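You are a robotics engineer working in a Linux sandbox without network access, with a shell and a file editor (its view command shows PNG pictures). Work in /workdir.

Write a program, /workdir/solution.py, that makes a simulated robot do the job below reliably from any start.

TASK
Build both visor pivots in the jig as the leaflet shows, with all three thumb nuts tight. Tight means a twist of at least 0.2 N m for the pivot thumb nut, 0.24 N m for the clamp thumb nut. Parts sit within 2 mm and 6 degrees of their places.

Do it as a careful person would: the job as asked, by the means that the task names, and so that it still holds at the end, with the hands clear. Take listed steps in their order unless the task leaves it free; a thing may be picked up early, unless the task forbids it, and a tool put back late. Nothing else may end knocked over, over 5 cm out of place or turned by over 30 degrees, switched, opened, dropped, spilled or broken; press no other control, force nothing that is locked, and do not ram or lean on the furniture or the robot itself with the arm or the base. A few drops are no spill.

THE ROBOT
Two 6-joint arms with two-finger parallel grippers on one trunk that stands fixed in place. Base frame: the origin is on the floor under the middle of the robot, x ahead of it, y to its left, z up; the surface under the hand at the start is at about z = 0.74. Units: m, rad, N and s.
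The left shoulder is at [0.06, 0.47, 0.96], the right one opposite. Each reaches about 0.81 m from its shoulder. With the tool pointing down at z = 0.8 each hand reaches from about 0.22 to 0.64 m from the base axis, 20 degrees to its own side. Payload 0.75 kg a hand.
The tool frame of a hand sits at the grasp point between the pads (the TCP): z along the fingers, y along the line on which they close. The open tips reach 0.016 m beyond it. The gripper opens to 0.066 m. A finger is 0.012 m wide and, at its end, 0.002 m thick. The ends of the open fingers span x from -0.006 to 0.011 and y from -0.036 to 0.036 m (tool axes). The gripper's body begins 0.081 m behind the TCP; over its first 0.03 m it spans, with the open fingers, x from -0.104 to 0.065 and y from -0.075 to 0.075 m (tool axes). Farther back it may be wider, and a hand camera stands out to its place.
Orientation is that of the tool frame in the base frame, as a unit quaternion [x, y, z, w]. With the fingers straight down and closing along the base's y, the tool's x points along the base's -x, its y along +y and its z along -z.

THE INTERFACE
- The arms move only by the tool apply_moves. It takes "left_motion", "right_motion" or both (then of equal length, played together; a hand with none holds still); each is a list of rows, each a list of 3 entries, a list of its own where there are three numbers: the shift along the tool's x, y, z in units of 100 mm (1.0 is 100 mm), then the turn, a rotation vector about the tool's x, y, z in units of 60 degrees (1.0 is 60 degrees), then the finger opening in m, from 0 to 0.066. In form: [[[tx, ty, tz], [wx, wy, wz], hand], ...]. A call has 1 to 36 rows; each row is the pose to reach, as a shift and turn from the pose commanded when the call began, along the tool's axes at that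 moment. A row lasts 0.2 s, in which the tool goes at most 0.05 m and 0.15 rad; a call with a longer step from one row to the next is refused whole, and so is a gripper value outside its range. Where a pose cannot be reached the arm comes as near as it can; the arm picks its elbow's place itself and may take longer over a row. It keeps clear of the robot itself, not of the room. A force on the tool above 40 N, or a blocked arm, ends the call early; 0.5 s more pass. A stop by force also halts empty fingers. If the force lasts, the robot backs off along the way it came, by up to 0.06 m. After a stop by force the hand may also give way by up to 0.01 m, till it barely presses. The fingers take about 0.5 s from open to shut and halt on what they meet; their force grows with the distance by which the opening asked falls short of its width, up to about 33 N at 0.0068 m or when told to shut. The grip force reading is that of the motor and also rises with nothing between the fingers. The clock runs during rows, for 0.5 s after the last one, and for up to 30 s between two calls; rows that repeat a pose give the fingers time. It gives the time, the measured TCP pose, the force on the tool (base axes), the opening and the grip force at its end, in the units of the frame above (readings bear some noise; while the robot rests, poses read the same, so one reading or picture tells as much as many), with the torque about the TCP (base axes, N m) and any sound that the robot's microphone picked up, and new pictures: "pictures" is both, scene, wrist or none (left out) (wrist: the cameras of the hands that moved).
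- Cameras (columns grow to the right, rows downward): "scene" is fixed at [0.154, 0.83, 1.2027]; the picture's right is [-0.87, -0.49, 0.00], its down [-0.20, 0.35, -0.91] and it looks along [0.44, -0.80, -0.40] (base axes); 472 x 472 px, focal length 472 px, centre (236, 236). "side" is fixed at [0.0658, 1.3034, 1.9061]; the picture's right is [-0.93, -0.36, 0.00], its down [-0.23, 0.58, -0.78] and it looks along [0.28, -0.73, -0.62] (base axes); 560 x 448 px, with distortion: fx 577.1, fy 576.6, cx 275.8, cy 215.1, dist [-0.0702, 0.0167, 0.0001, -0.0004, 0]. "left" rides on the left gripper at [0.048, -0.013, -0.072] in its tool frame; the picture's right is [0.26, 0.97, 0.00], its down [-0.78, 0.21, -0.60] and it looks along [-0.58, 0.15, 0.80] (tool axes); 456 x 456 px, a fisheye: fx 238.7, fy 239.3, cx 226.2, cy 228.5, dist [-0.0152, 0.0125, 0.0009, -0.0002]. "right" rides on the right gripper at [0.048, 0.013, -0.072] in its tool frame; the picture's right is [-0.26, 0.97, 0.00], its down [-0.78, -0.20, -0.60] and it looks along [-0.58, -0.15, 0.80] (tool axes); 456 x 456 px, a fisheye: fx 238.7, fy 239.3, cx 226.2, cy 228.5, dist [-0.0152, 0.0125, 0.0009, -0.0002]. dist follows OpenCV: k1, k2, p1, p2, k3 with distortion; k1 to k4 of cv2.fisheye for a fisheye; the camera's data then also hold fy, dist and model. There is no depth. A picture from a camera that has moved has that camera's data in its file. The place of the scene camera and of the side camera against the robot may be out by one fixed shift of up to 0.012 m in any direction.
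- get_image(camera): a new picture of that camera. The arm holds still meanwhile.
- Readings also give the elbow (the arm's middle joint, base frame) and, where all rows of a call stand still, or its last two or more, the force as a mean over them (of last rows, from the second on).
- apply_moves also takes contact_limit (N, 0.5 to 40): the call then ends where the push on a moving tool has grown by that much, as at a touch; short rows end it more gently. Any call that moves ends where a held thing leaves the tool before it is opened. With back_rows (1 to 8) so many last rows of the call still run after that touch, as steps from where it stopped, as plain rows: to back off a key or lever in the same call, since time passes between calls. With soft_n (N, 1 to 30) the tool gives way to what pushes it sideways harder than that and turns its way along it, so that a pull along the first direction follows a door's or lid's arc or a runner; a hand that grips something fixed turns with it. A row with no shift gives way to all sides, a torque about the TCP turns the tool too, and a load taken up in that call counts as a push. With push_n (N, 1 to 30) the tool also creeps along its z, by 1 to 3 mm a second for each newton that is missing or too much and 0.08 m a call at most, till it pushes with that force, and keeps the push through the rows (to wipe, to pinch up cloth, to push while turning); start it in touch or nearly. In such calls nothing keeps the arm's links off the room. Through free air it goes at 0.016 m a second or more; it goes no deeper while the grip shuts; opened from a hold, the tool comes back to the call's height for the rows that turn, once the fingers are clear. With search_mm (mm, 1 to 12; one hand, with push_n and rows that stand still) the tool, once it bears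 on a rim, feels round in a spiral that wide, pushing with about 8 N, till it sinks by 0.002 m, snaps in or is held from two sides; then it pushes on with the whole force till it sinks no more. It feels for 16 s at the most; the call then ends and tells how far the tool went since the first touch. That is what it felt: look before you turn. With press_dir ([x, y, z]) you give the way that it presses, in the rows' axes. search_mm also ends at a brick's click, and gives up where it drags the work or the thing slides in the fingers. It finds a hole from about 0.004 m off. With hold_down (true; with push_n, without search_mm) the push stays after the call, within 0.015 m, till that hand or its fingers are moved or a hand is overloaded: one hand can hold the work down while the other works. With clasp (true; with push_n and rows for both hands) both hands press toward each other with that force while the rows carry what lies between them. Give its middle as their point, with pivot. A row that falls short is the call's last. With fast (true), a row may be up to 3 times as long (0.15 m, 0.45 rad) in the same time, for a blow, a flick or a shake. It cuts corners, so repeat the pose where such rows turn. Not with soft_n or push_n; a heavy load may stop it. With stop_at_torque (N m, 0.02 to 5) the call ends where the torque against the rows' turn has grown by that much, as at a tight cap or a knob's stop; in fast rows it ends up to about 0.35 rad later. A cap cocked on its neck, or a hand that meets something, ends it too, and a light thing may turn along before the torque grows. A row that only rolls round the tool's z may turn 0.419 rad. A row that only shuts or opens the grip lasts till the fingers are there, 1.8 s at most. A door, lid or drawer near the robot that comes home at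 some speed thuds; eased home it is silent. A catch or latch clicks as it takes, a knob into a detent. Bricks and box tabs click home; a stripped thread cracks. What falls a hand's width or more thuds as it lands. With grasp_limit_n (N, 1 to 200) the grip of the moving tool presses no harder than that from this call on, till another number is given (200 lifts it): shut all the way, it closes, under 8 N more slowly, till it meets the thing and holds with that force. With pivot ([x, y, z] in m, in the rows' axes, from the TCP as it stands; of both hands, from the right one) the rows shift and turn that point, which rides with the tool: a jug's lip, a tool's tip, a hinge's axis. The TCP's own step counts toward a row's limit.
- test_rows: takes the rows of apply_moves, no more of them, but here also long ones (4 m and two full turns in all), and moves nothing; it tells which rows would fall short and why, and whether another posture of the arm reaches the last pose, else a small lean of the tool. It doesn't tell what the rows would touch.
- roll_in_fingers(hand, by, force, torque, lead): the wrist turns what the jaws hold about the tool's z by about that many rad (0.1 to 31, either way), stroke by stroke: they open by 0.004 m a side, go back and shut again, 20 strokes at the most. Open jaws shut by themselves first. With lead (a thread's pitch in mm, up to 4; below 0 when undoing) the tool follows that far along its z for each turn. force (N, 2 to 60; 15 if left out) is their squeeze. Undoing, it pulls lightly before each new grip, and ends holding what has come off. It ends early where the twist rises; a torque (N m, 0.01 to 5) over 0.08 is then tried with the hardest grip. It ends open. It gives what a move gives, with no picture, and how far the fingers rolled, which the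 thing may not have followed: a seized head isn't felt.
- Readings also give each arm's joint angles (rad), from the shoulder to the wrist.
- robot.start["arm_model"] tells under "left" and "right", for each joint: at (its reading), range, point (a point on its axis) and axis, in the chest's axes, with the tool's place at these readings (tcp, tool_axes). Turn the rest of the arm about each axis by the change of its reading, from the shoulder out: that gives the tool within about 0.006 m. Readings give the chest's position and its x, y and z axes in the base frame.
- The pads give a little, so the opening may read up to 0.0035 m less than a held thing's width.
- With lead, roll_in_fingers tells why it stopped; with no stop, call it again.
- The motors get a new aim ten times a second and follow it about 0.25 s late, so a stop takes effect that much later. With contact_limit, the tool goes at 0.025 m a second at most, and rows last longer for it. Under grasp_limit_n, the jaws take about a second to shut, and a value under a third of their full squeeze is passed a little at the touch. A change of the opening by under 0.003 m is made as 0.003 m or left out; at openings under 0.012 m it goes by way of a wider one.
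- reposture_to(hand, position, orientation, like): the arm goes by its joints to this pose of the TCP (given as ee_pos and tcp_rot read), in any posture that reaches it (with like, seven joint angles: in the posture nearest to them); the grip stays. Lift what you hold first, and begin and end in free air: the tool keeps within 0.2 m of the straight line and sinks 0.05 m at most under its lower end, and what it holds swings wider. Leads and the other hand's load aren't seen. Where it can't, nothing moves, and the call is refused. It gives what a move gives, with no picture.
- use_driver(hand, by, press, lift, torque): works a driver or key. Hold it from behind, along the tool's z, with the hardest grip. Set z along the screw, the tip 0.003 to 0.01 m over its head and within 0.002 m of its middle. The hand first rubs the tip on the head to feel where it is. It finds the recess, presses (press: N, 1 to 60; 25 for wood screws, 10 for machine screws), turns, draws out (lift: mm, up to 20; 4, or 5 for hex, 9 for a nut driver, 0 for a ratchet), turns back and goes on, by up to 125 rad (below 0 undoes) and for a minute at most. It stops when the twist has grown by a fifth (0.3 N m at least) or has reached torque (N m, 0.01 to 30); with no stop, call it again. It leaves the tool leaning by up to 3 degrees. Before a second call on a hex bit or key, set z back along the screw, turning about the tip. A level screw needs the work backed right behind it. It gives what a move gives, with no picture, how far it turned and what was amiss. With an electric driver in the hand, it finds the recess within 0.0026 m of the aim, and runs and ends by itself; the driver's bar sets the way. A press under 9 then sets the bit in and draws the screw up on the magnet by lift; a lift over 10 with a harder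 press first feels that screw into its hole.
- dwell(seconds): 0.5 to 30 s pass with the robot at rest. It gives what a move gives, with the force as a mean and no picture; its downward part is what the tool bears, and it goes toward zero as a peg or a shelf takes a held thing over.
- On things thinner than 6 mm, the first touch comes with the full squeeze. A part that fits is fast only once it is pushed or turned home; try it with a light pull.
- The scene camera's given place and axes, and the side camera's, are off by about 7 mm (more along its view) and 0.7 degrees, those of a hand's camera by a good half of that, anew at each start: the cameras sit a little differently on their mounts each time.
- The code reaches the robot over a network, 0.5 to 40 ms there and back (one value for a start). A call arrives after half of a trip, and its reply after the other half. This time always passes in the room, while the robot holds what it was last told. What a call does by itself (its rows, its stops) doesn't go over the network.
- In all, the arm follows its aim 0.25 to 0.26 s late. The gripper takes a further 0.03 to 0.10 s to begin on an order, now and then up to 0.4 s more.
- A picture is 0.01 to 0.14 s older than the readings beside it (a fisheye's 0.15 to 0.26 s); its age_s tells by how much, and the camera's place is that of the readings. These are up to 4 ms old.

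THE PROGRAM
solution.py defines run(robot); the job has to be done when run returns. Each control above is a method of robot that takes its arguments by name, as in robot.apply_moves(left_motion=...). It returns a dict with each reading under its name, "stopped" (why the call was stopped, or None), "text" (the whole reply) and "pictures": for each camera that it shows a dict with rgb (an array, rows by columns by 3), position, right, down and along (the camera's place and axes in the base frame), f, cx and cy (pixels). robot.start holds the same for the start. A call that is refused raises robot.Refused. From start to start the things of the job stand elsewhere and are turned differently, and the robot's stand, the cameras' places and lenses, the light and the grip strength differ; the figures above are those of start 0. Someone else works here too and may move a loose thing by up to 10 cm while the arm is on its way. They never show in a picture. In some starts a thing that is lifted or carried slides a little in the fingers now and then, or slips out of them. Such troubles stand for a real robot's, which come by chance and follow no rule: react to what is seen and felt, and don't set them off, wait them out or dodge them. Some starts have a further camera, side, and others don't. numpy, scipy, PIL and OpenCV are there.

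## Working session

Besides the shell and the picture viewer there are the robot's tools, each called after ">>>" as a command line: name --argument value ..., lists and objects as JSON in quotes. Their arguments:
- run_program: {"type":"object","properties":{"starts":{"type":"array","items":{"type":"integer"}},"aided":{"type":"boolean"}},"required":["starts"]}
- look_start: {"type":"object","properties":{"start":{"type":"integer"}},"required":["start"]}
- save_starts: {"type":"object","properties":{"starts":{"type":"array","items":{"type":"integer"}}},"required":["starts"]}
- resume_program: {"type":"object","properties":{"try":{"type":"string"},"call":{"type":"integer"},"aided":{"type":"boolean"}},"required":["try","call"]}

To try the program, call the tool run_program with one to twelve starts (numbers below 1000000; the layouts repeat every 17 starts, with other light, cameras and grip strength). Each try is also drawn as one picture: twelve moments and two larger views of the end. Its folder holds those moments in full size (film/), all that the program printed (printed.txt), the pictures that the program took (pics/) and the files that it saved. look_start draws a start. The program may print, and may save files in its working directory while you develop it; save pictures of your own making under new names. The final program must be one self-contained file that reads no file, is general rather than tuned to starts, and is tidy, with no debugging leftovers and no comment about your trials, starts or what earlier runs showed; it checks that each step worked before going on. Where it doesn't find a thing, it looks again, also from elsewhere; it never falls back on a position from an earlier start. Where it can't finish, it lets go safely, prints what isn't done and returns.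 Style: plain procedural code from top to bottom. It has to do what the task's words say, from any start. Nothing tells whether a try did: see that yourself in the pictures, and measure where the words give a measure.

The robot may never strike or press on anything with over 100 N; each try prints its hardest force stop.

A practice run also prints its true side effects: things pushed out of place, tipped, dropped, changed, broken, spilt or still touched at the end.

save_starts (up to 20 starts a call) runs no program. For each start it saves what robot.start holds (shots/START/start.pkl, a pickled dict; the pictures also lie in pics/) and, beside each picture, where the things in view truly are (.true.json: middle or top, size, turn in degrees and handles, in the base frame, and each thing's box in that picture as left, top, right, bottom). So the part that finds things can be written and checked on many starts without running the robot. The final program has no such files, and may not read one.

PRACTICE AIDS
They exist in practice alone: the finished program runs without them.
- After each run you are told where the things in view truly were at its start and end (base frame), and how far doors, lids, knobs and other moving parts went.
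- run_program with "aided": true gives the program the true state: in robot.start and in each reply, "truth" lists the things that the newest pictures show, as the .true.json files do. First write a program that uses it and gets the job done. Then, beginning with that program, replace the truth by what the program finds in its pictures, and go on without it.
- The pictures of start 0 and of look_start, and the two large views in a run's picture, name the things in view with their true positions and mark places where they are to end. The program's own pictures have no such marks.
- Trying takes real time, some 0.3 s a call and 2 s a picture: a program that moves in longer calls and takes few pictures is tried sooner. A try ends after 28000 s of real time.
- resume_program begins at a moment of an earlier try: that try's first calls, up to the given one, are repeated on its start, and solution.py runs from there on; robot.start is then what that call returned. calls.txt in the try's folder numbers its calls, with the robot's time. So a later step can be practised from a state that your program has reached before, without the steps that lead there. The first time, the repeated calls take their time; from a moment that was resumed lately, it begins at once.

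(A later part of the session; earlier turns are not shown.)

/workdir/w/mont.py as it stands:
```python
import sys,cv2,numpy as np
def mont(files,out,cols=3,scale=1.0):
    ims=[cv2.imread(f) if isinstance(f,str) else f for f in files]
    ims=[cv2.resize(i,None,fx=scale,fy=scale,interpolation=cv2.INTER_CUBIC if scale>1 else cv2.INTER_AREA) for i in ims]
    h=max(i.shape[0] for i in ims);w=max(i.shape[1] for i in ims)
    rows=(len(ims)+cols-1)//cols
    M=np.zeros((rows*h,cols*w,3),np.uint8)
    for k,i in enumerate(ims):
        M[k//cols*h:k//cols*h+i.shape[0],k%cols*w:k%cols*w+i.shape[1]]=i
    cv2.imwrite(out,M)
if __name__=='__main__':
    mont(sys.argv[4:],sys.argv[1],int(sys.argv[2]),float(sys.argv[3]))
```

```bash
cd /workdir && sed -n 420,760p src/g_work.py
```

```text
    """The tool's pose, turned as it is now, with its axis on a stud and the pads at a nut of this height."""
    point = apply(state['things']['jig'] @ place_of(kind, side), [0, 0, height + GRIPS[kind][1] + TIP])
    return flat(*point, yaw_of(tool(hand) @ DOWN)) @ DOWN


def reach_round(hand, kind, side, height, angle):
    """Opens the hand, rolls it to an angle and brings it round a nut again. Gives the nut's height as then seen."""
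    arms[hand]['opening'], arms[hand]['landings'] = GRIPS[kind][2] + 18, 2
    play(hand, [command_of(hand), lifted(hand, command_of(hand), 4)])
    roll(hand, angle)
    poise(hand, over_stud(hand, kind, side, height) @ shift(-3.5), 0, tolerance=1.3)
    view = take_view(hand)
    seen = on_its_pin(kind, side, view, height) if see_work(view) else None
    report(kind, side)  #D
    return max(0, height - 0.8 if seen is None else seen[2, 3])


def screw_down(hand, kind, side, height):
    """Runs a nut down its stud with a light grip, stroke by stroke, and then tightens it.
    The wrist's friction is part of the twist that it shows, so that has to pass the twist that is asked."""
    heights, twists, snug = [], [], False
    for _ in range(24):
        height = reach_round(hand, kind, side, height, -2.7)
        heights.append(height)
        note('    stroke', round(height, 1), snug)  #D
        if snug:
            twists.append(tighten(hand, TWISTS[kind] + 0.18))
            snug = twists[-1] > 0.15
        else:
            set_fingers(hand, 0, rest=0, grasp_limit_n=16)
            if gap_of(hand) < GRIPS[kind][2] - 8:
                raise Trouble('the %s is not on its stud' % kind)
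            stalled = len(heights) < 2 or 2.5 < height > heights[-2] - 0.3
            bear(hand, [over_stud(hand, kind, side, height - 1)], 0 if stalled else None)
            stopped = roll(hand, 2.7, stop_at_torque=0.1 if height < 2.5 else 0.2)['stopped']
            snug = stopped and height < 2.5 or max(heights[-2:]) < 1
        bear(hand, [tool(hand)], None)
        if twists and max(twists) >= TWISTS[kind] + max(0.08, 0.21 - 0.03 * sum(twist > 0.15 for twist in twists)):
            return
    raise Trouble('the %s does not come tight' % kind)


def knurl_turn(before, after):
    """The angle by which the 24 teeth of the clamp nut have turned between two views from one place."""
    angles = np.radians(np.arange(360))
    rim = [np.c_[r * np.cos(angles), r * np.sin(angles), np.full(360, 16)] for r in (14.4, 15, 15.6, 16.2)]
    pixels = project(before, apply(inv(camera(before)) @ state['things']['jig'] @ place_of('clamp', 0), rim))
    first, second = (np.fft.fft(sample(prepare(view)['sharp'], pixels), axis=1)[:, 20:29] for view in (before, after))
    return np.angle((first * second.conj()).sum()) / 24


def clamp_holds(hand):
    """Rests the open fingers on the jig, either side of the clamp nut, and watches whether the nut turns back."""
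    rests = [state['things']['jig'] @ flat(0, 0, DECK + TIP, yaw + aside) @ DOWN @ shift(-4)
             for aside in (0, 0.4, -0.4) for yaw in (0, np.pi)]
    rest = next((T for T in rests if reachable(hand, T, REACH - 4)), None)
    if rest is None:
        raise Trouble('the %s hand does not reach the middle of the jig' % hand)
    let_go(hand, 50)
    move(hand, rest @ shift(z=-45))
    if not settle_at(hand, rest @ shift(z=-5), 2.5):
        raise Trouble('the %s hand does not get down beside the clamp nut' % hand)
    press_down(hand, 7, 3)
    call('dwell', seconds=2)
    before = take_view(hand)
    call('dwell', seconds=8)
    after = take_view(hand)
    see_work(after)
    keep('watch', before, jig=state['things']['jig'], built=list(state['built']))  #D
    keep('watch', after, jig=state['things']['jig'], built=list(state['built']))  #D
    note('   WATCH %.2f' % np.degrees(knurl_turn(before, after)), 'Fz', push_of(hand), pose_gap(rest, tool(hand))[:3])  #D
    report('clamp', 0)  #D
    draw_back(hand, 24)
    return abs(knurl_turn(before, after)) < 0.006


def unscrew_clamp(hand):
    """Runs the clamp nut up its stud till it lies loose on top of the thread. Gives its height then."""
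    height = 0.0
    for stroke in range(8):
        height = min(7.5, reach_round(hand, 'clamp', 0, height, 2.7) + 1.1)
        set_fingers(hand, 0, rest=0, grasp_limit_n=16 if stroke else 200)
        bear(hand, [over_stud(hand, 'clamp', 0, height)], None)
        roll(hand, -2.7)
        note('    unscrewed', round(height, 1), round(gap_of(hand), 1))  #D
    return height


def secure_clamp(hand):
    """A clamp nut that feels tight may yet work loose. It is then undone and run on afresh."""
    for _ in range(5):
        if clamp_holds(hand):
            return
        screw_down(hand, 'clamp', 0, unscrew_clamp(hand))


def check_clamp():
    """Tries the clamp nut once more between the finished pivots, since the work on the jig may have eased it."""
    hand, G, _ = hover_over('clamp', 0, (0.4, np.pi + 0.4))
    set_fingers(hand, 50, rest=0)
    if not settle_at(hand, state['things']['jig'] @ place_of('clamp', 0) @ G, 2.5):
        raise Trouble('the %s hand does not get to the clamp nut' % hand)
    angle = arms[hand]['sense'] * read_joints(hand)[5]
    for _ in range(8):
        twist = tighten(hand, TWISTS['clamp'] + 0.18)
        bear(hand, [tool(hand)], None)
        report('clamp', 0)  #D
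        if twist > TWISTS['clamp'] + 0.15:
            return let_go(hand, 44)
        reach_round(hand, 'clamp', 0, 0, angle)
    raise Trouble('the clamp nut does not come tight')


def finish(hand, kind, side, height):
    """Lets go of a fitted part, or first screws it down, and looks whether it sits in its place."""
    if kind in TWISTS:
        screw_down(hand, kind, side, height)
    if kind == 'clamp':
        secure_clamp(hand)
    let_go(hand, GRIPS[kind][2] + 9)
    arms[hand]['opening'] = OPEN
    view = look_from(hand, raised(hand, shift(*tool(hand)[:2, 0] * -10) @ tool(hand), tool(hand)[2, 3] + 5))
    state['built'].append((kind, place_of(kind, side)))
    seen = on_its_pin(kind, side, view) if see_work(view) else None
    report(kind, side)  #D
    if seen is None or kind not in TWISTS and not sits(kind, seen):
        state['built'].pop()
        raise Trouble('the %s does not sit in its place' % kind)
    state['mistaken'] = []


def hover_over(kind, side, ways=()):
    """Finds the work from above a part's place. Gives the hand, its grip on a part there, and the view."""
    def effort(hand, G):
        wound_up = arms[hand]['sense'] * posture(hand, place @ G)[5] > 2
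        return norm(pose_gap(place @ G, tool(hand)) * [1, 1, 1, 40, 40, 40]) + 1000 * wound_up * (kind in TWISTS)

    place = state['things']['jig'] @ place_of(kind, side)
    grips = [(hand, grip_on(kind, spin)) for hand in HANDS for spin in ways or spins(kind)]
    grips = [(hand, G) for hand, G in grips if reachable(hand, place @ G, REACH - 6)]
    if not grips:
        raise Trouble('no hand reaches the place of the %s' % kind)
    hand, G = min(grips, key=lambda grip: effort(*grip))
    use(hand)
    arms[hand]['opening'] = OPEN
    view = look_from(hand, place @ G @ shift(z=-38))
    if not see_work(view):
        raise Trouble('the jig is not where it was')
    return hand, G, view


def square_pawl(side):
    """A pawl is free to swing on its pin. Squares it between the pads where it has swung. Gives the last view of it."""
    for limit in (0.042, 0.06, 0.09, 0.1):
        hand, G, view = hover_over('pawl', side)
        seen = on_its_pin('pawl', side, view)
        report('pawl', side)  #D
        if seen is None:
            make_sure_of('pawl', side)
        elif -0.038 < yaw_of(seen) < limit:
            return view
        else:
            goal = state['things']['jig'] @ place_of('pawl', side) @ shift(1.4, 0, 1.5) @ G
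            set_fingers(hand, 19, rest=0)
            if settle_at(hand, shift(z=6) @ goal):
                move(hand, goal, pace=14, rest=1)
                note('   arrive', pose_gap(goal, tool(hand))[:3], 'Fz', push_of(hand))  #D
                set_fingers(hand, 0, grasp_limit_n=200)
                bear(hand, [tool(hand)], None)
                let_go(hand, 19)
    raise Trouble('the pawl does not lie square on its pin')


def check_pivot(side):
    """Squares a pivot's pawl and sees that the small parts beside it are still on their pins."""
    view = square_pawl(side)
    missed = [kind for kind in ('buffer', 'catch') if is_built(kind, side) and on_its_pin(kind, side, view) is None]
    for kind in missed:
        make_sure_of(kind, side)


def make_sure_of(kind, side):
    """Looks for a fitted part from right above it, and strikes it from the work if it is gone."""
    if on_its_pin(kind, side, hover_over(kind, side)[2]) is None:
        state['built'] = [(other, T) for other, T in state['built'] if (other, T[0, 3] < 0) != (kind, side)]
        raise Trouble('the %s has come off its pin' % kind)


def found_in_place(kind, side):
    """After a mishap: looks whether the part sits on its pin all the same. Gives the hand and its height, or None."""
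    hand, _, view = hover_over(kind, side)
    seen = on_its_pin(kind, side, view, 4 * (kind in TWISTS))
    if seen is None or not (seen[2, 3] < 9.5 if kind in TWISTS else sits(kind, seen)):
        return None
    state['loose'] = [part for part in state['loose'] if part['kind'] != kind or not is_over('jig', middle_of(part))]
    return hand, seen[2, 3]


# ---------------------------------------------------------------- the job

def survey():
    """Views of the whole table, half of them by each hand; each time from other places."""
    views, aside = [], (0, 50, -40, 25)[state['surveys'] % 4]
    state['surveys'] += 1
    for hand, edge, inward in (('left', 560, -1), ('right', -460, 1)):
        use(hand)
        for x, lean, ys in ((300, 0, (0, 200, 400)), (425, 0, (480, 300, 100)), (545, 0.35, (0, 200, 400))):
            views += [overview(hand, x + abs(aside) / 3, edge + inward * (y + aside), lean) for y in ys]
        balance_colours(hand, [view for view in views if view['hand'] == hand])
    for view in views:  #D
        keep('survey', view)  #D
    return views


def jig_views(hand, jig):
    """Views of the jig with the hand turned and leant in many ways."""
    use(hand)
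    centre, views = apply(jig, [0, 0, DECK]), []
    out = centre - arms[hand]['shoulder']
    for spin, lean, tip, distance in ((0, 0, 0, 130), (-1.2, 0.5, 0.3, 100), (-2.4, 0.3, -0.3, 140),
                                      (0, 0.7, 0, 80), (1.2, 0.5, -0.35, 100), (2.4, 0.3, 0.3, 140)):
        for more in np.arange(0, 1, 0.05):
            T = shift(*centre) @ turn(z=np.arctan2(out[1], out[0])) @ turn(y=-lean - more) @ turn(x=tip) \
                @ turn(z=spin) @ DOWN @ shift(-10, 0, -distance)
            if reachable(hand, T, REACH - 4):
                views.append(look_from(hand, T))
                break
    for view in views:  #D
        keep('jig', view)  #D
    return views


def take_stock():
    """Finds the jig, the boards and all loose parts; the first time also the errors of the arms."""
    views = survey()
    if 'things' in state:
        find_jig(views)
        for hand, board in find_boards(fixture_map(views)).items():
            note('board', hand, show(board), show(state['things'][hand]))  #D
            if norm((board - state['things'][hand])[:2, 3]) > 10:
                state['things'][hand] = board
    else:
        for hand in HANDS:
            find_mount(hand, [view for view in views if view['hand'] == hand])
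        things = find_fixtures(fixture_map(views))
        all_views = views + jig_views('right', things['jig']) + jig_views('left', things['jig'])
        calibrate(all_views, things, (36, 10))
        things.update(find_boards(fixture_map(views)))
        calibrate(all_views, things, (10, 0))
        state['things'] = things
    state['loose'] = find_parts(views)


def fetch(kind, side):
    """Gets a part into a hand that can fit it, first moving it to a better spot if need be."""
    place, other = (apply(state['things']['jig'], fitting_point(kind, k)) for k in (side, 1 - side))
    parts, takers = [part for part in state['loose'] if part['kind'] == kind], fitters(kind, side)
    if not parts:
        raise Trouble('no %s is to be seen' % kind)
    part = min(parts, key=lambda p: (not is_over('jig', middle_of(p)), nearer_hand(middle_of(p)) not in takers,
                                     (other - place)[1] * middle_of(p)[1]))
    for _ in range(7):
        examine(part)
        plan = plan_fitting(part, side, part['pose']) if part['flat'] else None
        if plan is None:
            lay_aside(part, side)
        elif take(plan[0], part, *plan[1:3]):
            return plan[0], plan[3]
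        if not any(other is part for other in state['loose']):
            part = state['loose'][-1]
    raise Trouble('the %s cannot be taken' % kind)


def do_step(kind, side, after_mishap):
    if not state['built'] or not all(fitters(*job) for job in STEPS):
        place_jig()
    fitted = found_in_place(kind, side) if after_mishap else None
    if fitted is None:
        for part in [part for part in state['loose'] if part['kind'] == kind and is_over('jig', middle_of(part))]:
            examine(part)
            lay_aside(part, side)
        if kind in ('buffer', 'wheel', 'cover'):
            check_pivot(side)
        hand, way = fetch(kind, side)
        fitted = hand, fit_part(hand, kind, side, way)
    finish(fitted[0], kind, side, fitted[1])


def run(robot):
    state.update(robot=robot, reply=robot.start, built=[], loose=[], mistaken=[], surveys=0)
    for hand in HANDS:
        set_up_arm(hand, robot.start)
    mishaps, unsure, checked = [], True, False
    while not checked and mishaps.count(steps_left()) < 6 and len(mishaps) < 18:
        try:
            if unsure:
                for hand in HANDS:
                    free_hand(hand)
                take_stock()
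            unsure = False
            snap((steps_left() + ['check'])[0])  #D
            if steps_left():
                do_step(*steps_left()[0], steps_left() in mishaps)
            else:
                check_clamp()
                checked = True
        except (Trouble, robot.Refused) as trouble:
            print('Mishap:', trouble)
            note('MISHAP', trouble)  #D
            mishaps.append(steps_left())
            unsure = True
    for hand in HANDS:
        for action in (free_hand, park):
            try:
                action(hand)
            except (Trouble, robot.Refused) as trouble:
                print('Mishap:', trouble)
    left_over = ['%s %d' % (kind, side + 1) for kind, side in steps_left()]
    if checked:
        print('Both pivots are built and all three nuts are tight.')
    else:
        print('Not done: ' + ', '.join(left_over + ['the last check of the clamp nut']))
```

```bash
cd /workdir && cat w/dbg.py && ls runs/033_start102 && cat src/dev.py
```

```text
import sys,re
r=sys.argv[1];a=int(sys.argv[2]) if len(sys.argv)>2 else 0;b=int(sys.argv[3]) if len(sys.argv)>3 else 99999
skip=sys.argv[4] if len(sys.argv)>4 else 'found|next|again|arrive|risen'
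pend='';last=0
for l in open('/workdir/runs/%s/dbg.txt'%r):
    m=re.match(r'\[(\d+) (\d+)s\] *(.*)',l)
    if not m: 
        if a<=last<=b: print(l.rstrip()[:150])
        continue
    c=last=int(m[1]);t=re.sub(r'\s+',' ',m[3]).replace('[ ','[').replace(' ]',']').replace('-0. ','0 ').replace('. ',' ').replace('.]',']')
    if not a<=c<=b or re.match(skip,t): continue
    if t.startswith(('in hand','work')) and 'full' not in skip:
        v=[float(x) for x in re.search(r'\[(.*?)\]',t)[1].split()];rest=t.split(']')[1].split()
        big=max(map(abs,v[:3]))>1.0 or max(map(abs,v[3:]))>25 or float(rest[0])<0.55
        pend+=' {%s%s %s}'%(t[0],'['+' '.join('%g'%x for x in v[:3])+' | '+' '.join('%.0f'%x for x in v[3:])+']' if big else '',rest[0][1:]);continue
    if t.startswith('peck'):
        p=re.findall(r'\[(.*?)\]',t);t='p%s aim[%s] miss[%s] tilt[%s] Fz%s'%(t.split()[1],p[0],p[1],' '.join('%.0f'%float(x) for x in p[2].split()[:2]),p[3].split()[2])
    if t.startswith('> '): t=t[:110]
    print(('%d %ss '%(c,m[2]) if t.startswith(('=','MIS','exam','lay','pull')) else '%d '%c)+t+pend);pend=''
calls.txt
dbg.txt
film
film.png
log.pkl
pics
printed.txt
solution.py


import pickle, time, traceback
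LOG = []; TRUTH = {}; MOVES = []; SNAPS = {}
DBG = open('dbg.txt', 'w')
np.set_printoptions(suppress=True, precision=1, linewidth=220)
def note(*a):
    print('[%d %.0fs]' % (state.get('calls', 0), state['reply']['time']), *a, file=DBG, flush=True)
_call = call
def call(control, **arguments):
    state['calls'] = state.get('calls', 0) + 1
    r = _call(control, **arguments)
    extra = [l for l in r['text'].split('\n') if not l.startswith(('left_', 'right_', 'time', 'chest', 'left joints', 'right joints', 'stops so far'))]
    if extra or r['stopped']: note('  >', control, extra)
    for t in r.get('truth') or []: pass
    return r
def keep(tag, view, **more):
    v = {k: view[k] for k in ('hand', 'q', 'gap', 'lens')}
    v['png'] = cv2.imencode('.png', view['rgb'])[1]
    LOG.append(dict(tag=tag, view=v, call=state['calls'], truth=state['reply'].get('truth'), **more))
_run = run
def run(robot):
    try:
        _run(robot)
    except Exception:
        traceback.print_exc(file=DBG); traceback.print_exc(limit=-2)
    s = dict(robot.start); s['pictures'] = {k: v for k, v in s['pictures'].items() if k in HANDS}
    pickle.dump(dict(start=s, log=LOG, moves=MOVES, snaps=SNAPS, arms=arms, state={k: v for k, v in state.items() if k not in ('robot', 'reply', 'views')}), open('log.pkl', 'wb'))
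    DBG.flush()
NAMES={'back plate':'plate','ratchet wheel':'wheel','pawl':'pawl','buffer':'buffer','release catch':'catch','pivot cover':'cover','pivot thumb nut':'nut','clamp thumb nut':'clamp'}
OFF=dict(plate=8,cover=18,pawl=-13.3,catch=20)
def show(T): return np.r_[T[:3,3],np.degrees(yaw_of(T)),np.degrees(tilt_of(T))]
def true_pose(t): return flat(t['centre'][0]*1e3,t['centre'][1]*1e3,t['foot_top_z'][0]*1e3,np.radians(t['yaw']))@shift(-OFF.get(NAMES.get(t['name']),0))
def true_parts():
    J=[true_pose(t) for t in TRUTH.values() if t['name']=='pivot jig'][0];d=state['things']['jig'][:3,3]-J[:3,3];out=[]
    for t in list(TRUTH.values())[::-1]:
        if t['name'] in NAMES and not any(p['kind']==NAMES[t['name']] and norm(p['pose'][:3,3]-true_pose(t)[:3,3])<110 for p in out):
            out.append(dict(kind=NAMES[t['name']],pose=shift(*d)@true_pose(t),flat=True))
    return out
def report(kind,side):
    L=state['reply'].get('truth') or [];J=[t for t in L if t['name']=='pivot jig']
    if not J: return
    J=true_pose(J[0])
    if abs(wrap(yaw_of(J)-yaw_of(state['things']['jig'])))>1.5: J=J@turn(z=np.pi)
    c=[(unstep(inv(J@place_of(kind,side))@true_pose(t))*[1,1,1,57.3,57.3,57.3],t['tilt']) for t in L if NAMES.get(t['name'])==kind]
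    if c: note('TRUE',kind,side,*min(c,key=lambda d:norm(d[0][:3])))
def snap(label):
    SNAPS[state['calls']] = pickle.dumps((arms, {k: v for k, v in state.items() if k not in ('robot', 'reply', 'views')})); note('=====', label)
```

```bash
cd /workdir && for s in 102 95; do echo == $s; grep -nE "=====|placed pawl|MISHAP|stroke|placed nut|placed cover|WATCH|arrive" runs/033_start$s/dbg.txt | sed -E 's/ +/ /g' | awk '/=====.*pawl/{p=1} p' | cut -c1-110 | sed -E 's/^[0-9]+://' | grep -v "stroke" | head -90; done
```

```text
== 102
[1138 2102s] ===== ('pawl', 1)
[1145 2122s] arrive [-0.8 0.1 -0. ] Fz 3.5
[1158 2150s] arrive [ 0.2 -0.5 1.4] Fz 2.1
[1175 2176s] placed pawl [ 0. 0. 1.5 -3.9 -1.1 -0.6] 0.78
[1175 2176s] ===== ('pawl', 0)
[1183 2196s] arrive [ 0.7 -0.3 1.3] Fz 5.1
[1200 2232s] arrive [ 2.1 -1.4 2.1] Fz 4.2
[1216 2256s] placed pawl [ 0.3 -0. 0.6 -7.2 9.2 -0.9] 0.76
[1216 2256s] ===== ('buffer', 0)
[1217 2258s] placed pawl [ 0.2 0. -0.1 -7.1 8.4 7.6] 0.75
[1223 2269s] arrive [-0.4 -0.3 0. ] Fz 3.4
[1239 2294s] ===== ('buffer', 1)
[1241 2299s] placed pawl [-0. 0.1 1.2 0.1 2.9 -2.2] 0.72
[1249 2319s] arrive [-0.4 0.7 2. ] Fz 5.5
[1265 2352s] arrive [ 0.8 -0.1 0.8] Fz 2.3
[1278 2372s] ===== ('catch', 1)
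[1284 2386s] arrive [-0.4 0.2 0.7] Fz 3.5
[1305 2426s] ===== ('catch', 0)
[1312 2444s] arrive [-0.3 0.8 0.8] Fz 4.5
[1333 2482s] ===== ('wheel', 0)
[1334 2485s] placed pawl [ 0.3 0.1 0.8 1. 10.5 86.3] 0.82
[1336 2488s] arrive [ 1.5 -0.6 0.3] Fz 3.4
[1340 2492s] arrive [ 0.6 -0.2 0.7] Fz 2.2
[1345 2498s] placed pawl [ 0.4 0. -0.3 1.8 10.2 103.7] 0.76
[1347 2501s] arrive [-0.3 -1. -1.5] Fz 2.6
[1351 2505s] arrive [ 0.4 -0.6 -0.4] Fz 4.0
[1356 2510s] placed pawl [ 0.3 0. 1. -2.4 7.7 -1.8] 0.79
[1364 2531s] arrive [ 0. -0.5 1.7] Fz 4.8
[1379 2556s] arrive [0.1 0.5 0.4] Fz 3.1
[1397 2586s] ===== ('wheel', 1)
[1399 2592s] placed pawl [-0.2 -0.1 1.2 3.7 -5. 33.5] 0.68
[1406 2610s] arrive [-0.2 0.3 0.1] Fz 2.5
[1424 2642s] ===== ('cover', 1)
[1425 2644s] placed pawl [ 0.2 -0.1 -0.2 9.4 6.9 30.2] 0.78
[1432 2664s] arrive [0.5 0.2 0.7] Fz 3.0
[1444 2690s] arrive [0.3 0.7 0.4] Fz 3.4
[1466 2726s] placed cover [ -0. -0.3 0.8 -4.5 -10. -3.1] 0.76
[1466 2726s] ===== ('cover', 0)
[1468 2733s] placed pawl [ 0.2 -0.2 0.7 8. 9.4 19.9] 0.81
[1476 2756s] arrive [-1. 0.4 1.1] Fz 3.4
[1496 2791s] placed cover [ 0. 0. -0.1 5.2 -3.8 -2.2] 0.82
[1496 2791s] ===== ('nut', 0)
[1504 2813s] arrive [0.3 0. 1.1] Fz 2.8
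[1522 2841s] placed nut [-0.1 -0.2 6.3 5.2 -0.8 0. ] 0.54
[1532 2861s] placed nut [ -0.1 0.3 5.1 -10.7 -6.2 -0. ] 0.55
[1540 2876s] placed nut [-0. -0. 4.1 4.4 2.4 0. ] 0.5
[1548 2890s] placed nut [-0. -0.1 3.3 3.7 1.4 -0. ] 0.54
[1556 2905s] placed nut [ -0.2 0.1 2.6 -5.4 -15.4 -0. ] 0.54
[1564 2920s] placed nut [ -0.3 0.1 1.9 -5.4 -18.6 0. ] 0.53
[1573 2939s] placed nut [ 0.2 0.1 0.8 3.3 7.1 -0. ] 0.52
[1581 2956s] placed nut [-0.1 0.2 0.3 -5.8 -4.4 -0. ] 0.47
[1590 2968s] placed nut [-0. -0. 0.2 -1.5 0.1 -0. ] 0.48
[1613 2989s] placed nut [ 0.1 0.2 -0. -5. 4.4 -0. ] 0.53
[1623 2998s] placed nut [-0.2 0.1 0.8 0.2 -2.3 0. ] 0.65
[1623 2998s] ===== ('nut', 1)
[1630 3017s] arrive [-0.1 0.4 1.6] Fz 2.1
[1654 3056s] placed nut [ 0. 0.3 6.2 -6.2 5.8 0. ] 0.62
[1662 3071s] placed nut [ 0. 0.2 4.9 -9. 7.6 -0. ] 0.63
[1670 3086s] placed nut [ -0. 0.3 4.4 -14.3 5. 0. ] 0.64
[1678 3102s] placed nut [-0. 0.2 3.5 -9.7 4.7 -0. ] 0.65
[1686 3117s] placed nut [ -0.1 0.3 2.4 -16.2 -0. 0. ] 0.66
[1695 3136s] placed nut [-0.1 0.2 1.5 -8.8 3.2 0. ] 0.59
[1703 3153s] placed nut [ -0.2 0.3 1.1 -13.4 -5.3 0. ] 0.63
[1711 3170s] placed nut [-0.2 0.1 0.2 -2.7 0.6 -0. ] 0.59
[1720 3182s] placed nut [-0.2 0.2 0.3 -6.1 2.5 -0. ] 0.61
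[1739 3199s] placed nut [-0.1 -0. -0.2 0.3 -0.4 -0. ] 0.83
[1739 3199s] ===== check
[1742 3205s] arrive [-1.3 1.1 1.3] Fz 3.2
== 95
[1017 1882s] ===== ('pawl', 1)
[1027 1913s] MISHAP the pawl is not where it seemed to be
[1050 1959s] ===== ('pawl', 1)
[1053 1979s] placed pawl [ 0. -0.2 -0.2 5.6 -0.1 -44.9] 0.0
[1059 1993s] arrive [-0.8 -0.9 0.7] Fz 8.6
[1073 2022s] arrive [ 1.2 -1.3 1.7] Fz 4.6
[1091 2047s] placed pawl [-0.1 -0.1 1.1 2.4 -4.4 -4.1] 0.8
[1091 2047s] ===== ('pawl', 0)
[1098 2062s] arrive [-0.6 0.6 0.3] Fz 2.9
[1111 2087s] arrive [-2.5 2.3 -2.5] Fz 2.8
[1128 2114s] placed pawl [ 0.4 -0.1 1.6 -5.3 6.9 1.4] 0.79
[1128 2114s] ===== ('buffer', 0)
[1129 2116s] placed pawl [ 0.4 -0. 0.8 2.2 6.2 -3.8] 0.77
[1135 2127s] arrive [ 4. -1.4 1.6] Fz 7.8
[1152 2153s] ===== ('buffer', 1)
[1153 2158s] placed pawl [ 0.3 0.3 1.1 -7.4 3.4 8.3] 0.82
[1163 2188s] arrive [-0.3 0. 0.4] Fz 3.0
[1176 2214s] arrive [ 0.5 -0.4 0.4] Fz 2.9
[1194 2242s] ===== ('catch', 1)
[1201 2258s] arrive [0.3 0.4 0.8] Fz 6.2
[1217 2288s] ===== ('catch', 0)
[1225 2309s] arrive [-1.5 -0.4 0.5] Fz 3.7
[1240 2336s] arrive [0.6 0.3 0.6] Fz 3.6
[1256 2363s] ===== ('wheel', 0)
[1257 2365s] placed pawl [ 0.3 0.2 0.9 0.1 4.5 17.5] 0.83
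[1264 2385s] arrive [-1.2 -0.7 -1.7] Fz 4.4
[1288 2424s] ===== ('wheel', 1)
[1289 2427s] placed pawl [-0.2 -0.2 0.8 5.1 -2.7 -3.2] 0.77
[1297 2450s] arrive [0.8 3.5 1.6] Fz 4.1
[1313 2478s] arrive [ 1. -1. 0.8] Fz 5.4
[1331 2506s] ===== ('cover', 1)
[1332 2508s] placed pawl [-0.3 -0.1 1. 8.4 -5.9 -4.5] 0.77
[1339 2527s] arrive [0.4 1.2 0.5] Fz 3.2
[1354 2560s] arrive [ 0.6 -0.2 2.2] Fz 5.3
[1380 2609s] MISHAP the cover has tipped in the fingers
[1406 2662s] ===== ('cover', 1)
[1409 2682s] placed cover [ 0.1 -0.1 -1.1 1. 15.9 -11.2] 0.0
[1410 2684s] placed pawl [-0.2 -0.1 1. 1.3 -4.2 -0.8] 0.76
[1416 2697s] arrive [ 0.3 0.3 -0. ] Fz 2.6
[1437 2729s] placed cover [-0. 0.2 0.2 -1.3 0.2 -6.3] 0.83
[1437 2729s] ===== ('cover', 0)
[1438 2732s] placed pawl [ 0.3 -0.1 1.1 7.7 10. 138.7] 0.87
[1440 2736s] arrive [-0.1 0.7 -0.7] Fz 3.6
[1441 2736s] arrive [0.3 0.5 0.1] Fz 5.1
[1446 2742s] placed pawl [ 0.3 -0.1 0. -3.6 6. -12. ] 0.73
[1454 2766s] arrive [-0.1 0.2 0.2] Fz 2.3
[1467 2794s] arrive [ 0.3 -0.3 0.8] Fz 2.6
[1485 2819s] placed cover [ 0. 0. 0.1 1.9 -1.3 -1.6] 0.84
[1485 2819s] ===== ('nut', 0)
[1492 2839s] arrive [0.9 0.5 0.1] Fz 4.8
[1510 2865s] placed nut [-0.1 0.1 6.3 -8.1 -4.1 -0. ] 0.63
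[1518 2880s] placed nut [-0. 0.1 5.6 -4.4 -7.7 0. ] 0.64
[1526 2895s] placed nut [-0.1 0.2 4.7 -9.3 -4.8 -0. ] 0.59
[1534 2910s] placed nut [ 0. 0.1 3.6 -7. -4.8 -0. ] 0.6
[1542 2925s] placed nut [ 0.1 0.3 3. -8.1 -4.2 -0. ] 0.63
[1550 2940s] placed nut [ 0.1 0.1 2. 1.1 -0.2 -0. ] 0.58
[1558 2956s] placed nut [-0.1 0.1 1. -6.7 -9.8 0. ] 0.55
[1566 2973s] placed nut [-0.1 0. 0.4 -4.5 -7. -0. ] 0.58
[1575 2985s] placed nut [ 0.2 0.1 0.1 -4.1 1.6 -0. ] 0.58
[1592 3000s] placed nut [ 0. 0.4 1.5 -13.6 -1.2 0. ] 0.6
[1592 3000s] ===== ('nut', 1)
[1599 3018s] arrive [-0.5 -2.6 -0.2] Fz 4.1
[1614 3049s] arrive [-0. -0.3 0.6] Fz 3.3
[1632 3075s] placed nut [ 0.3 0.1 5.6 0.7 11.5 0. ] 0.57
[1640 3090s] placed nut [ 0.1 0.3 5. -8. -5.1 -0. ] 0.54
[1648 3105s] placed nut [ 0.2 0.1 3.7 -5.7 6. -0. ] 0.59
[1656 3120s] placed nut [ 0. -0. 2.9 5.9 -0.4 -0. ] 0.51
[1664 3135s] placed nut [ 0.1 -0. 2.2 4.3 10.8 0. ] 0.56
[1672 3151s] placed nut [ 0.2 0.2 1.3 -6. 4.5 -0. ] 0.53
[1680 3167s] placed nut [ 0.2 0. 0.5 5.1 4.4 -0. ] 0.51
[1688 3183s] placed nut [ 0.3 0.2 -0.2 -6.7 4.5 -0. ] 0.56
[1697 3195s] placed nut [ 0.2 0.2 -0.3 -5.2 6.2 0. ] 0.63
[1710 3207s] placed nut [ 0.1 -0.1 -0. 4.1 2.4 -0. ] 0.57
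[1710 3207s] ===== check
[1713 3214s] arrive [ 0.2 -0.4 -0.7] Fz 3.3
```

```bash
cd /workdir && python w/dbg.py 033_start102 1580 1625 'xx' | cut -c1-150; echo; python w/dbg.py 033_start102 1710 1760 'xx' | cut -c1-150; echo ======; python w/dbg.py 033_start95 1565 1593 'xx' | cut -c1-150;  python w/dbg.py 033_start95 1686 1730 'xx' | cut -c1-150
```

```text
1580 poise [0.7 0.2] 0.3 [1.8 6.2 3.4 -0.9 -3.2 -0.3] Fz 1.7
1581 placed nut [-0.1 0.2 0.3 -5.8 -4.4 -0] 0.47 {w .56}
1581 stroke 0.3 False
1584 > apply_moves ['stopped in row 5 (left hand): the torque grew by the amount asked; the commanded pose is now t
1589 poise [-0.2 -0] -0.8 [2.1 7.2 5.1 1.5 -4.2 -0.2] Fz 1.5
1590 placed nut [0 0 0.2 -1.5 0.1 -0] 0.48 {w .57}
1590 stroke 0.2 True
1593 twist -2.64 0.26 0.24 24.8
1594 twist -2.59 0.26 0.23 24.8
1595 twist -2.54 0.33 0.3 24.8
1596 twist -2.49 0.3 0.32 24.8
1597 twist -2.44 0.23 0.2 24.8
1598 twist -2.39 0.21 0.16 24.8
1599 twist -2.34 0.12 0.03 24.8
1600 twist -2.29 0.12 0.01 24.8
1601 twist -2.24 0.02 -0.01 24.4
1602 twist -2.19 0.12 0.03 24.3
1603 twist -2.14 0.21 0.18 24.3
1604 twist -2.09 0.24 0.17 24.3
1605 twist -2.04 0.27 0.26 24.3
1606 twist -1.99 0.36 0.4 24.4
1607 twist -1.94 0.34 0.37 24.4
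1608 twist -1.89 0.34 0.36 24.8
1612 poise [0 -0.2] 2.1 [2.2 3.3 3.1 1.5 -3.1 4.4] Fz 2.6
1613 placed nut [0.1 0.2 0 -5 4.4 -0] 0.53 {w .6}
1613 stroke 0 True
1616 twist -2.65 0.14 0.11 24.4
1617 twist -2.6 0.16 0.13 24.3
1618 twist -2.55 0.32 0.27 24.3
1619 twist -2.5 0.38 0.39 24.4
1623 placed nut [-0.2 0.1 0.8 0.2 -2.3 0] 0.65 {w .62}
1623 2998s ===== ('nut', 1)

1710 poise [-0.4 0.7] 1.6 [1.2 2.9 6.1 -0.1 -4.1 0.8] Fz 3.6
1711 placed nut [-0.2 0.1 0.2 -2.7 0.6 -0] 0.59 {w .61}
1711 stroke 0.2 False
1714 > apply_moves ['stopped in row 3 (right hand): the torque grew by the amount asked; the commanded pose is now 
1719 poise [0.2 0.3] 1.1 [0 3.6 4.8 1.1 -3.3 2.3] Fz 3.0
1720 placed nut [-0.2 0.2 0.3 -6.1 2.5 -0] 0.61 {w .62}
1720 stroke 0.3 True
1723 twist -2.64 0.25 0.19 24.8
1724 twist -2.59 0.24 0.27 24.8
1725 twist -2.54 0.28 0.22 24.8
1726 twist -2.49 0.17 0.18 24.8
1727 twist -2.44 0.17 0.21 24.8
1728 twist -2.39 0.16 0.11 24.8
1729 twist -2.34 0.08 0.08 24.4
1730 twist -2.29 0.09 0.17 24.4
1731 twist -2.24 0.22 0.21 24.3
1732 twist -2.19 0.32 0.32 24.3
1733 twist -2.14 0.28 0.38 24.3
1734 twist -2.09 0.34 0.39 24.3
1735 twist -2.04 0.41 0.41 24.3
1739 placed nut [-0.1 0 -0.2 0.3 -0.4 -0] 0.83 {w[0.3 1.1 -0.5 | 6 0 3] .7}
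1739 3199s ===== check
1742 arrive [-1.3 1.1 1.3] Fz 3.2 {w .66}
1745 twist -1.52 0.3 0.31 30.1
1746 twist -1.47 0.37 0.41 30.1
1747 twist -1.42 0.43 0.38 30.1
======
1565 poise [0 -0.4] 1.0 [2.9 0.1 1.7 -1.5 -0.6 2.7] Fz 2.8
1566 placed nut [-0.1 0 0.4 -4.5 -7 -0] 0.58 {w .61}
1566 stroke 0.4 False
1569 > apply_moves ['stopped in row 5 (left hand): the torque grew by the amount asked; the commanded pose is now t
1574 poise [-0.2 0.2] -0.8 [3.2 2.1 4.3 -3.3 -2.1 3.9] Fz 3.1
1575 placed nut [0.2 0.1 0.1 -4.1 1.6 -0] 0.58 {w .59}
1575 stroke 0.1 True
1578 twist -2.64 0.21 0.16 24.6
1579 twist -2.59 0.08 0.07 24.4
1580 twist -2.54 0.12 0.12 24.4
1581 twist -2.49 0.2 0.24 24.4
1582 twist -2.44 0.21 0.22 24.2
1583 twist -2.39 0.2 0.33 24.4
1584 twist -2.34 0.21 0.29 24.4
1585 twist -2.29 0.27 0.28 24.4
1586 twist -2.24 0.33 0.39 24.4
1587 twist -2.19 0.36 0.43 24.4
1588 twist -2.14 0.44 0.47 24.4
1592 placed nut [0 0.4 1.5 -13.6 -1.2 0] 0.6 {w .69}
1592 3000s ===== ('nut', 1)
1687 poise [0.1 -0.1] -0.6 [2.1 3.4 7.9 1.6 -8.4 -0.9] Fz 0.6
1688 placed nut [0.3 0.2 -0.2 -6.7 4.5 -0] 0.56 {w .63}
1688 stroke 0 False
1691 > apply_moves ['stopped in row 4 (left hand): the torque grew by the amount asked; the commanded pose is now t
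1696 poise [0.4 0] -0.2 [1.5 5.1 4 1.9 -4.4 0.4] Fz 2.0
1697 placed nut [0.2 0.2 -0.3 -5.2 6.2 0] 0.63 {w .65}
1697 stroke 0 True
1700 twist -2.64 0.25 0.23 24.4
1701 twist -2.59 0.32 0.24 24.4
1702 twist -2.54 0.3 0.29 24.4
1703 twist -2.49 0.33 0.38 24.4
1704 twist -2.44 0.38 0.37 24.4
1705 twist -2.39 0.35 0.36 24.4
1706 twist -2.34 0.41 0.4 24.4
1710 placed nut [0.1 -0.1 0 4.1 2.4 -0] 0.57 {w[0.3 -1.2 -0.7 | -14 5 -11] .69}
1710 3207s ===== check
1713 arrive [0.2 -0.4 -0.7] Fz 3.3 {w[-0.8 -0.6 -1.3 | 0 -1 -1] .7}
1716 twist -1.03 0.32 0.32 30.2
1717 twist -0.98 0.43 0.39 30.2
```

```bash
cd /workdir && cat w/t_crop.py w/t_all.py w/data.py
```

```text
"""t_crop.py RUN size pad calls...   (RUN may be changed inline)"""
import sys,time;sys.path.insert(0,'w')
from data import *
g=lib();G=type('G',(),g);g['note']=lambda *a:None
size=int(sys.argv[1]);pad=int(sys.argv[2]);out=[]
for a in sys.argv[3:]:
    if '_' in a: D=load(a);G.arms.update(D['arms']);G.state.update(D['state']);continue
    raw=a.endswith('r');a=a.rstrip('r')
    for e in [e for e in D['log'] if str(e['call'])==a][:1]:
        v=e['view'];items=[]
        if 'held' in e: items.append((e['kind'],G.view_tool(v)@e['held']))
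        if 'pose' in e: items.append((e['kind'],e['pose']))
        if 'jig' in e: items+=[(k,e['jig']@T) for k,T in e['built'][::-1]]+[('jig',e['jig'])]
        im=draw(g,v,items,size=size,pad=pad,crop=bool(items),dots=not raw);cv2.putText(im,'%s %d'%(e['tag'],e['call']),(4,14),0,.5,(0,255,255));out.append(im)
mont(out[:24],'/workdir/w/a.png',max(1,1600//size))
"""t_all.py size pad RUN calls...: like t_crop but all entries of a call"""
import sys,time;sys.path.insert(0,'w')
from data import *
g=lib();G=type('G',(),g);g['note']=lambda *a:None
size=int(sys.argv[1]);pad=int(sys.argv[2]);out=[]
for a in sys.argv[3:]:
    if '_' in a: D=load(a);G.arms.update(D['arms']);G.state.update(D['state']);continue
    raw=a.endswith('r');a=a.rstrip('r')
    for e in [e for e in D['log'] if str(e['call'])==a]:
        v=e['view'];items=[]
        if 'held' in e: items.append((e['kind'],G.view_tool(v)@e['held']))
        if 'pose' in e: items.append((e['kind'],e['pose']))
        im=draw(g,v,items,size=size,pad=pad,crop=bool(items),dots=not raw);cv2.putText(im,'%s %d'%(e['tag'],e['call']),(4,14),0,.5,(0,255,255));out.append(im)
mont(out[:24],'/workdir/w/a.png',max(1,1600//size))
import pickle,cv2,numpy as np,glob,sys
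sys.path.insert(0,'/workdir/w')
from mont import mont
def load(run):
    D=pickle.load(open(f'/workdir/runs/{run}/log.pkl','rb'))
    for e in D['log']: e['view']['rgb']=cv2.imdecode(e['view'].pop('png'),1)
    return D
def lib(*files):
    g={'note':print,'keep':lambda *a,**k:None};files=files or sorted(glob.glob('/workdir/src/[a-z]_*.py'))
    for f in files: exec(compile(open(f).read(),f,'exec'),g)
    return g
np.set_printoptions(suppress=True,precision=1,linewidth=220)
NAMES={'pivot jig':'jig','back plate':'plate','ratchet wheel':'wheel','pawl':'pawl','buffer':'buffer','release catch':'catch','pivot cover':'cover','pivot thumb nut':'nut','clamp thumb nut':'clamp'}
def draw(g,view,items,s=3,crop=True,pad=14,gam=.7,size=None,dots=True):
    U=[]
    for kind,T in items:
        rows=g['visible_edges'](kind,T,view,[i for i in items if i[1] is not T]);u=g['project'](view,g['apply'](g['inv'](g['camera'](view))@T,rows[:,:3]));U.append(u)
    u=np.concatenate(U) if U else np.zeros((0,2))
    a,b=(np.maximum(U[0].min(0)-pad,0).astype(int),np.minimum(U[0].max(0)+pad,455).astype(int)) if crop else (np.zeros(2,int),np.array([456,456]))
    if (b-a).min()<5: a,b=np.zeros(2,int),np.array([456,456])
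    if size: s=size/(b-a).max()
    im=cv2.resize(view['rgb'][a[1]:b[1],a[0]:b[0],::-1],None,fx=s,fy=s,interpolation=cv2.INTER_CUBIC);im=((im/255.)**gam*255).astype(np.uint8)
    fr=g['is_free'](g['prepare'](view),u)
    for p,f in zip((u-a+.5)*s-.5,fr) if dots else (): cv2.circle(im,(int(round(p[0])),int(round(p[1]))),1 if s>3.5 else 0,(255,0,255) if f else (0,255,0),-1)
    return im
def setup(g,D):
    g['state'].clear();g['arms'].clear()
    for h in ('left','right'): g['set_up_arm'](h,D['start'])
def truths(D):
    T={}
    for L in [D['start'].get('truth')]+[e['truth'] for e in D['log']]:
        for t in L or []:
            if not any(n==t['name'] and np.linalg.norm(np.array(c)-t['centre'])<.01 for n,c in T): T[t['name'],tuple(t['centre'])]=t
    return list(T.values())
def calibrated(g,r):
    D=load(r);setup(g,D);er,th,fr=pickle.load(open(f'/workdir/runs/{r}/cal.pkl','rb'));g['state']['front']=fr
    for h in er:g['arms'][h].update(er[h])
    return D,th
RUNS=[r.split('/')[-1] for r in sorted(glob.glob('/workdir/runs/00[78]_*'))]
def restore(g,D):
    g['arms'].clear();g['arms'].update(D['arms']);g['state'].clear();g['state'].update(D['state'])
    for h in ('left','right'): g['balance_colours'](h,[e['view'] for e in D['log'] if e['tag']=='survey' and e['view']['hand']==h][:9])
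```

```bash
cd /workdir && ls runs/033_start102/film runs/033_start102/pics | tail -30; python w/t_all.py 260 25 033_start102 1468 1496 1522 1590 1613 1623 1623r 1739 033_start95 1446 1485 1510 1575 1592 1592r 1710
```

```text
877_right.json
877_right.png
884_right.json
884_right.png
891_right.json
891_right.png
898_right.json
898_right.png
905_right.json
905_right.png
913_right.json
913_right.png
920_right.json
920_right.png
928_right.json
928_right.png
936_right.json
936_right.png
945_right.json
945_right.png
953_right.json
953_right.png
962_right.json
962_right.png
970_right.json
970_right.png
978_right.json
978_right.png
987_right.json
987_right.png
```

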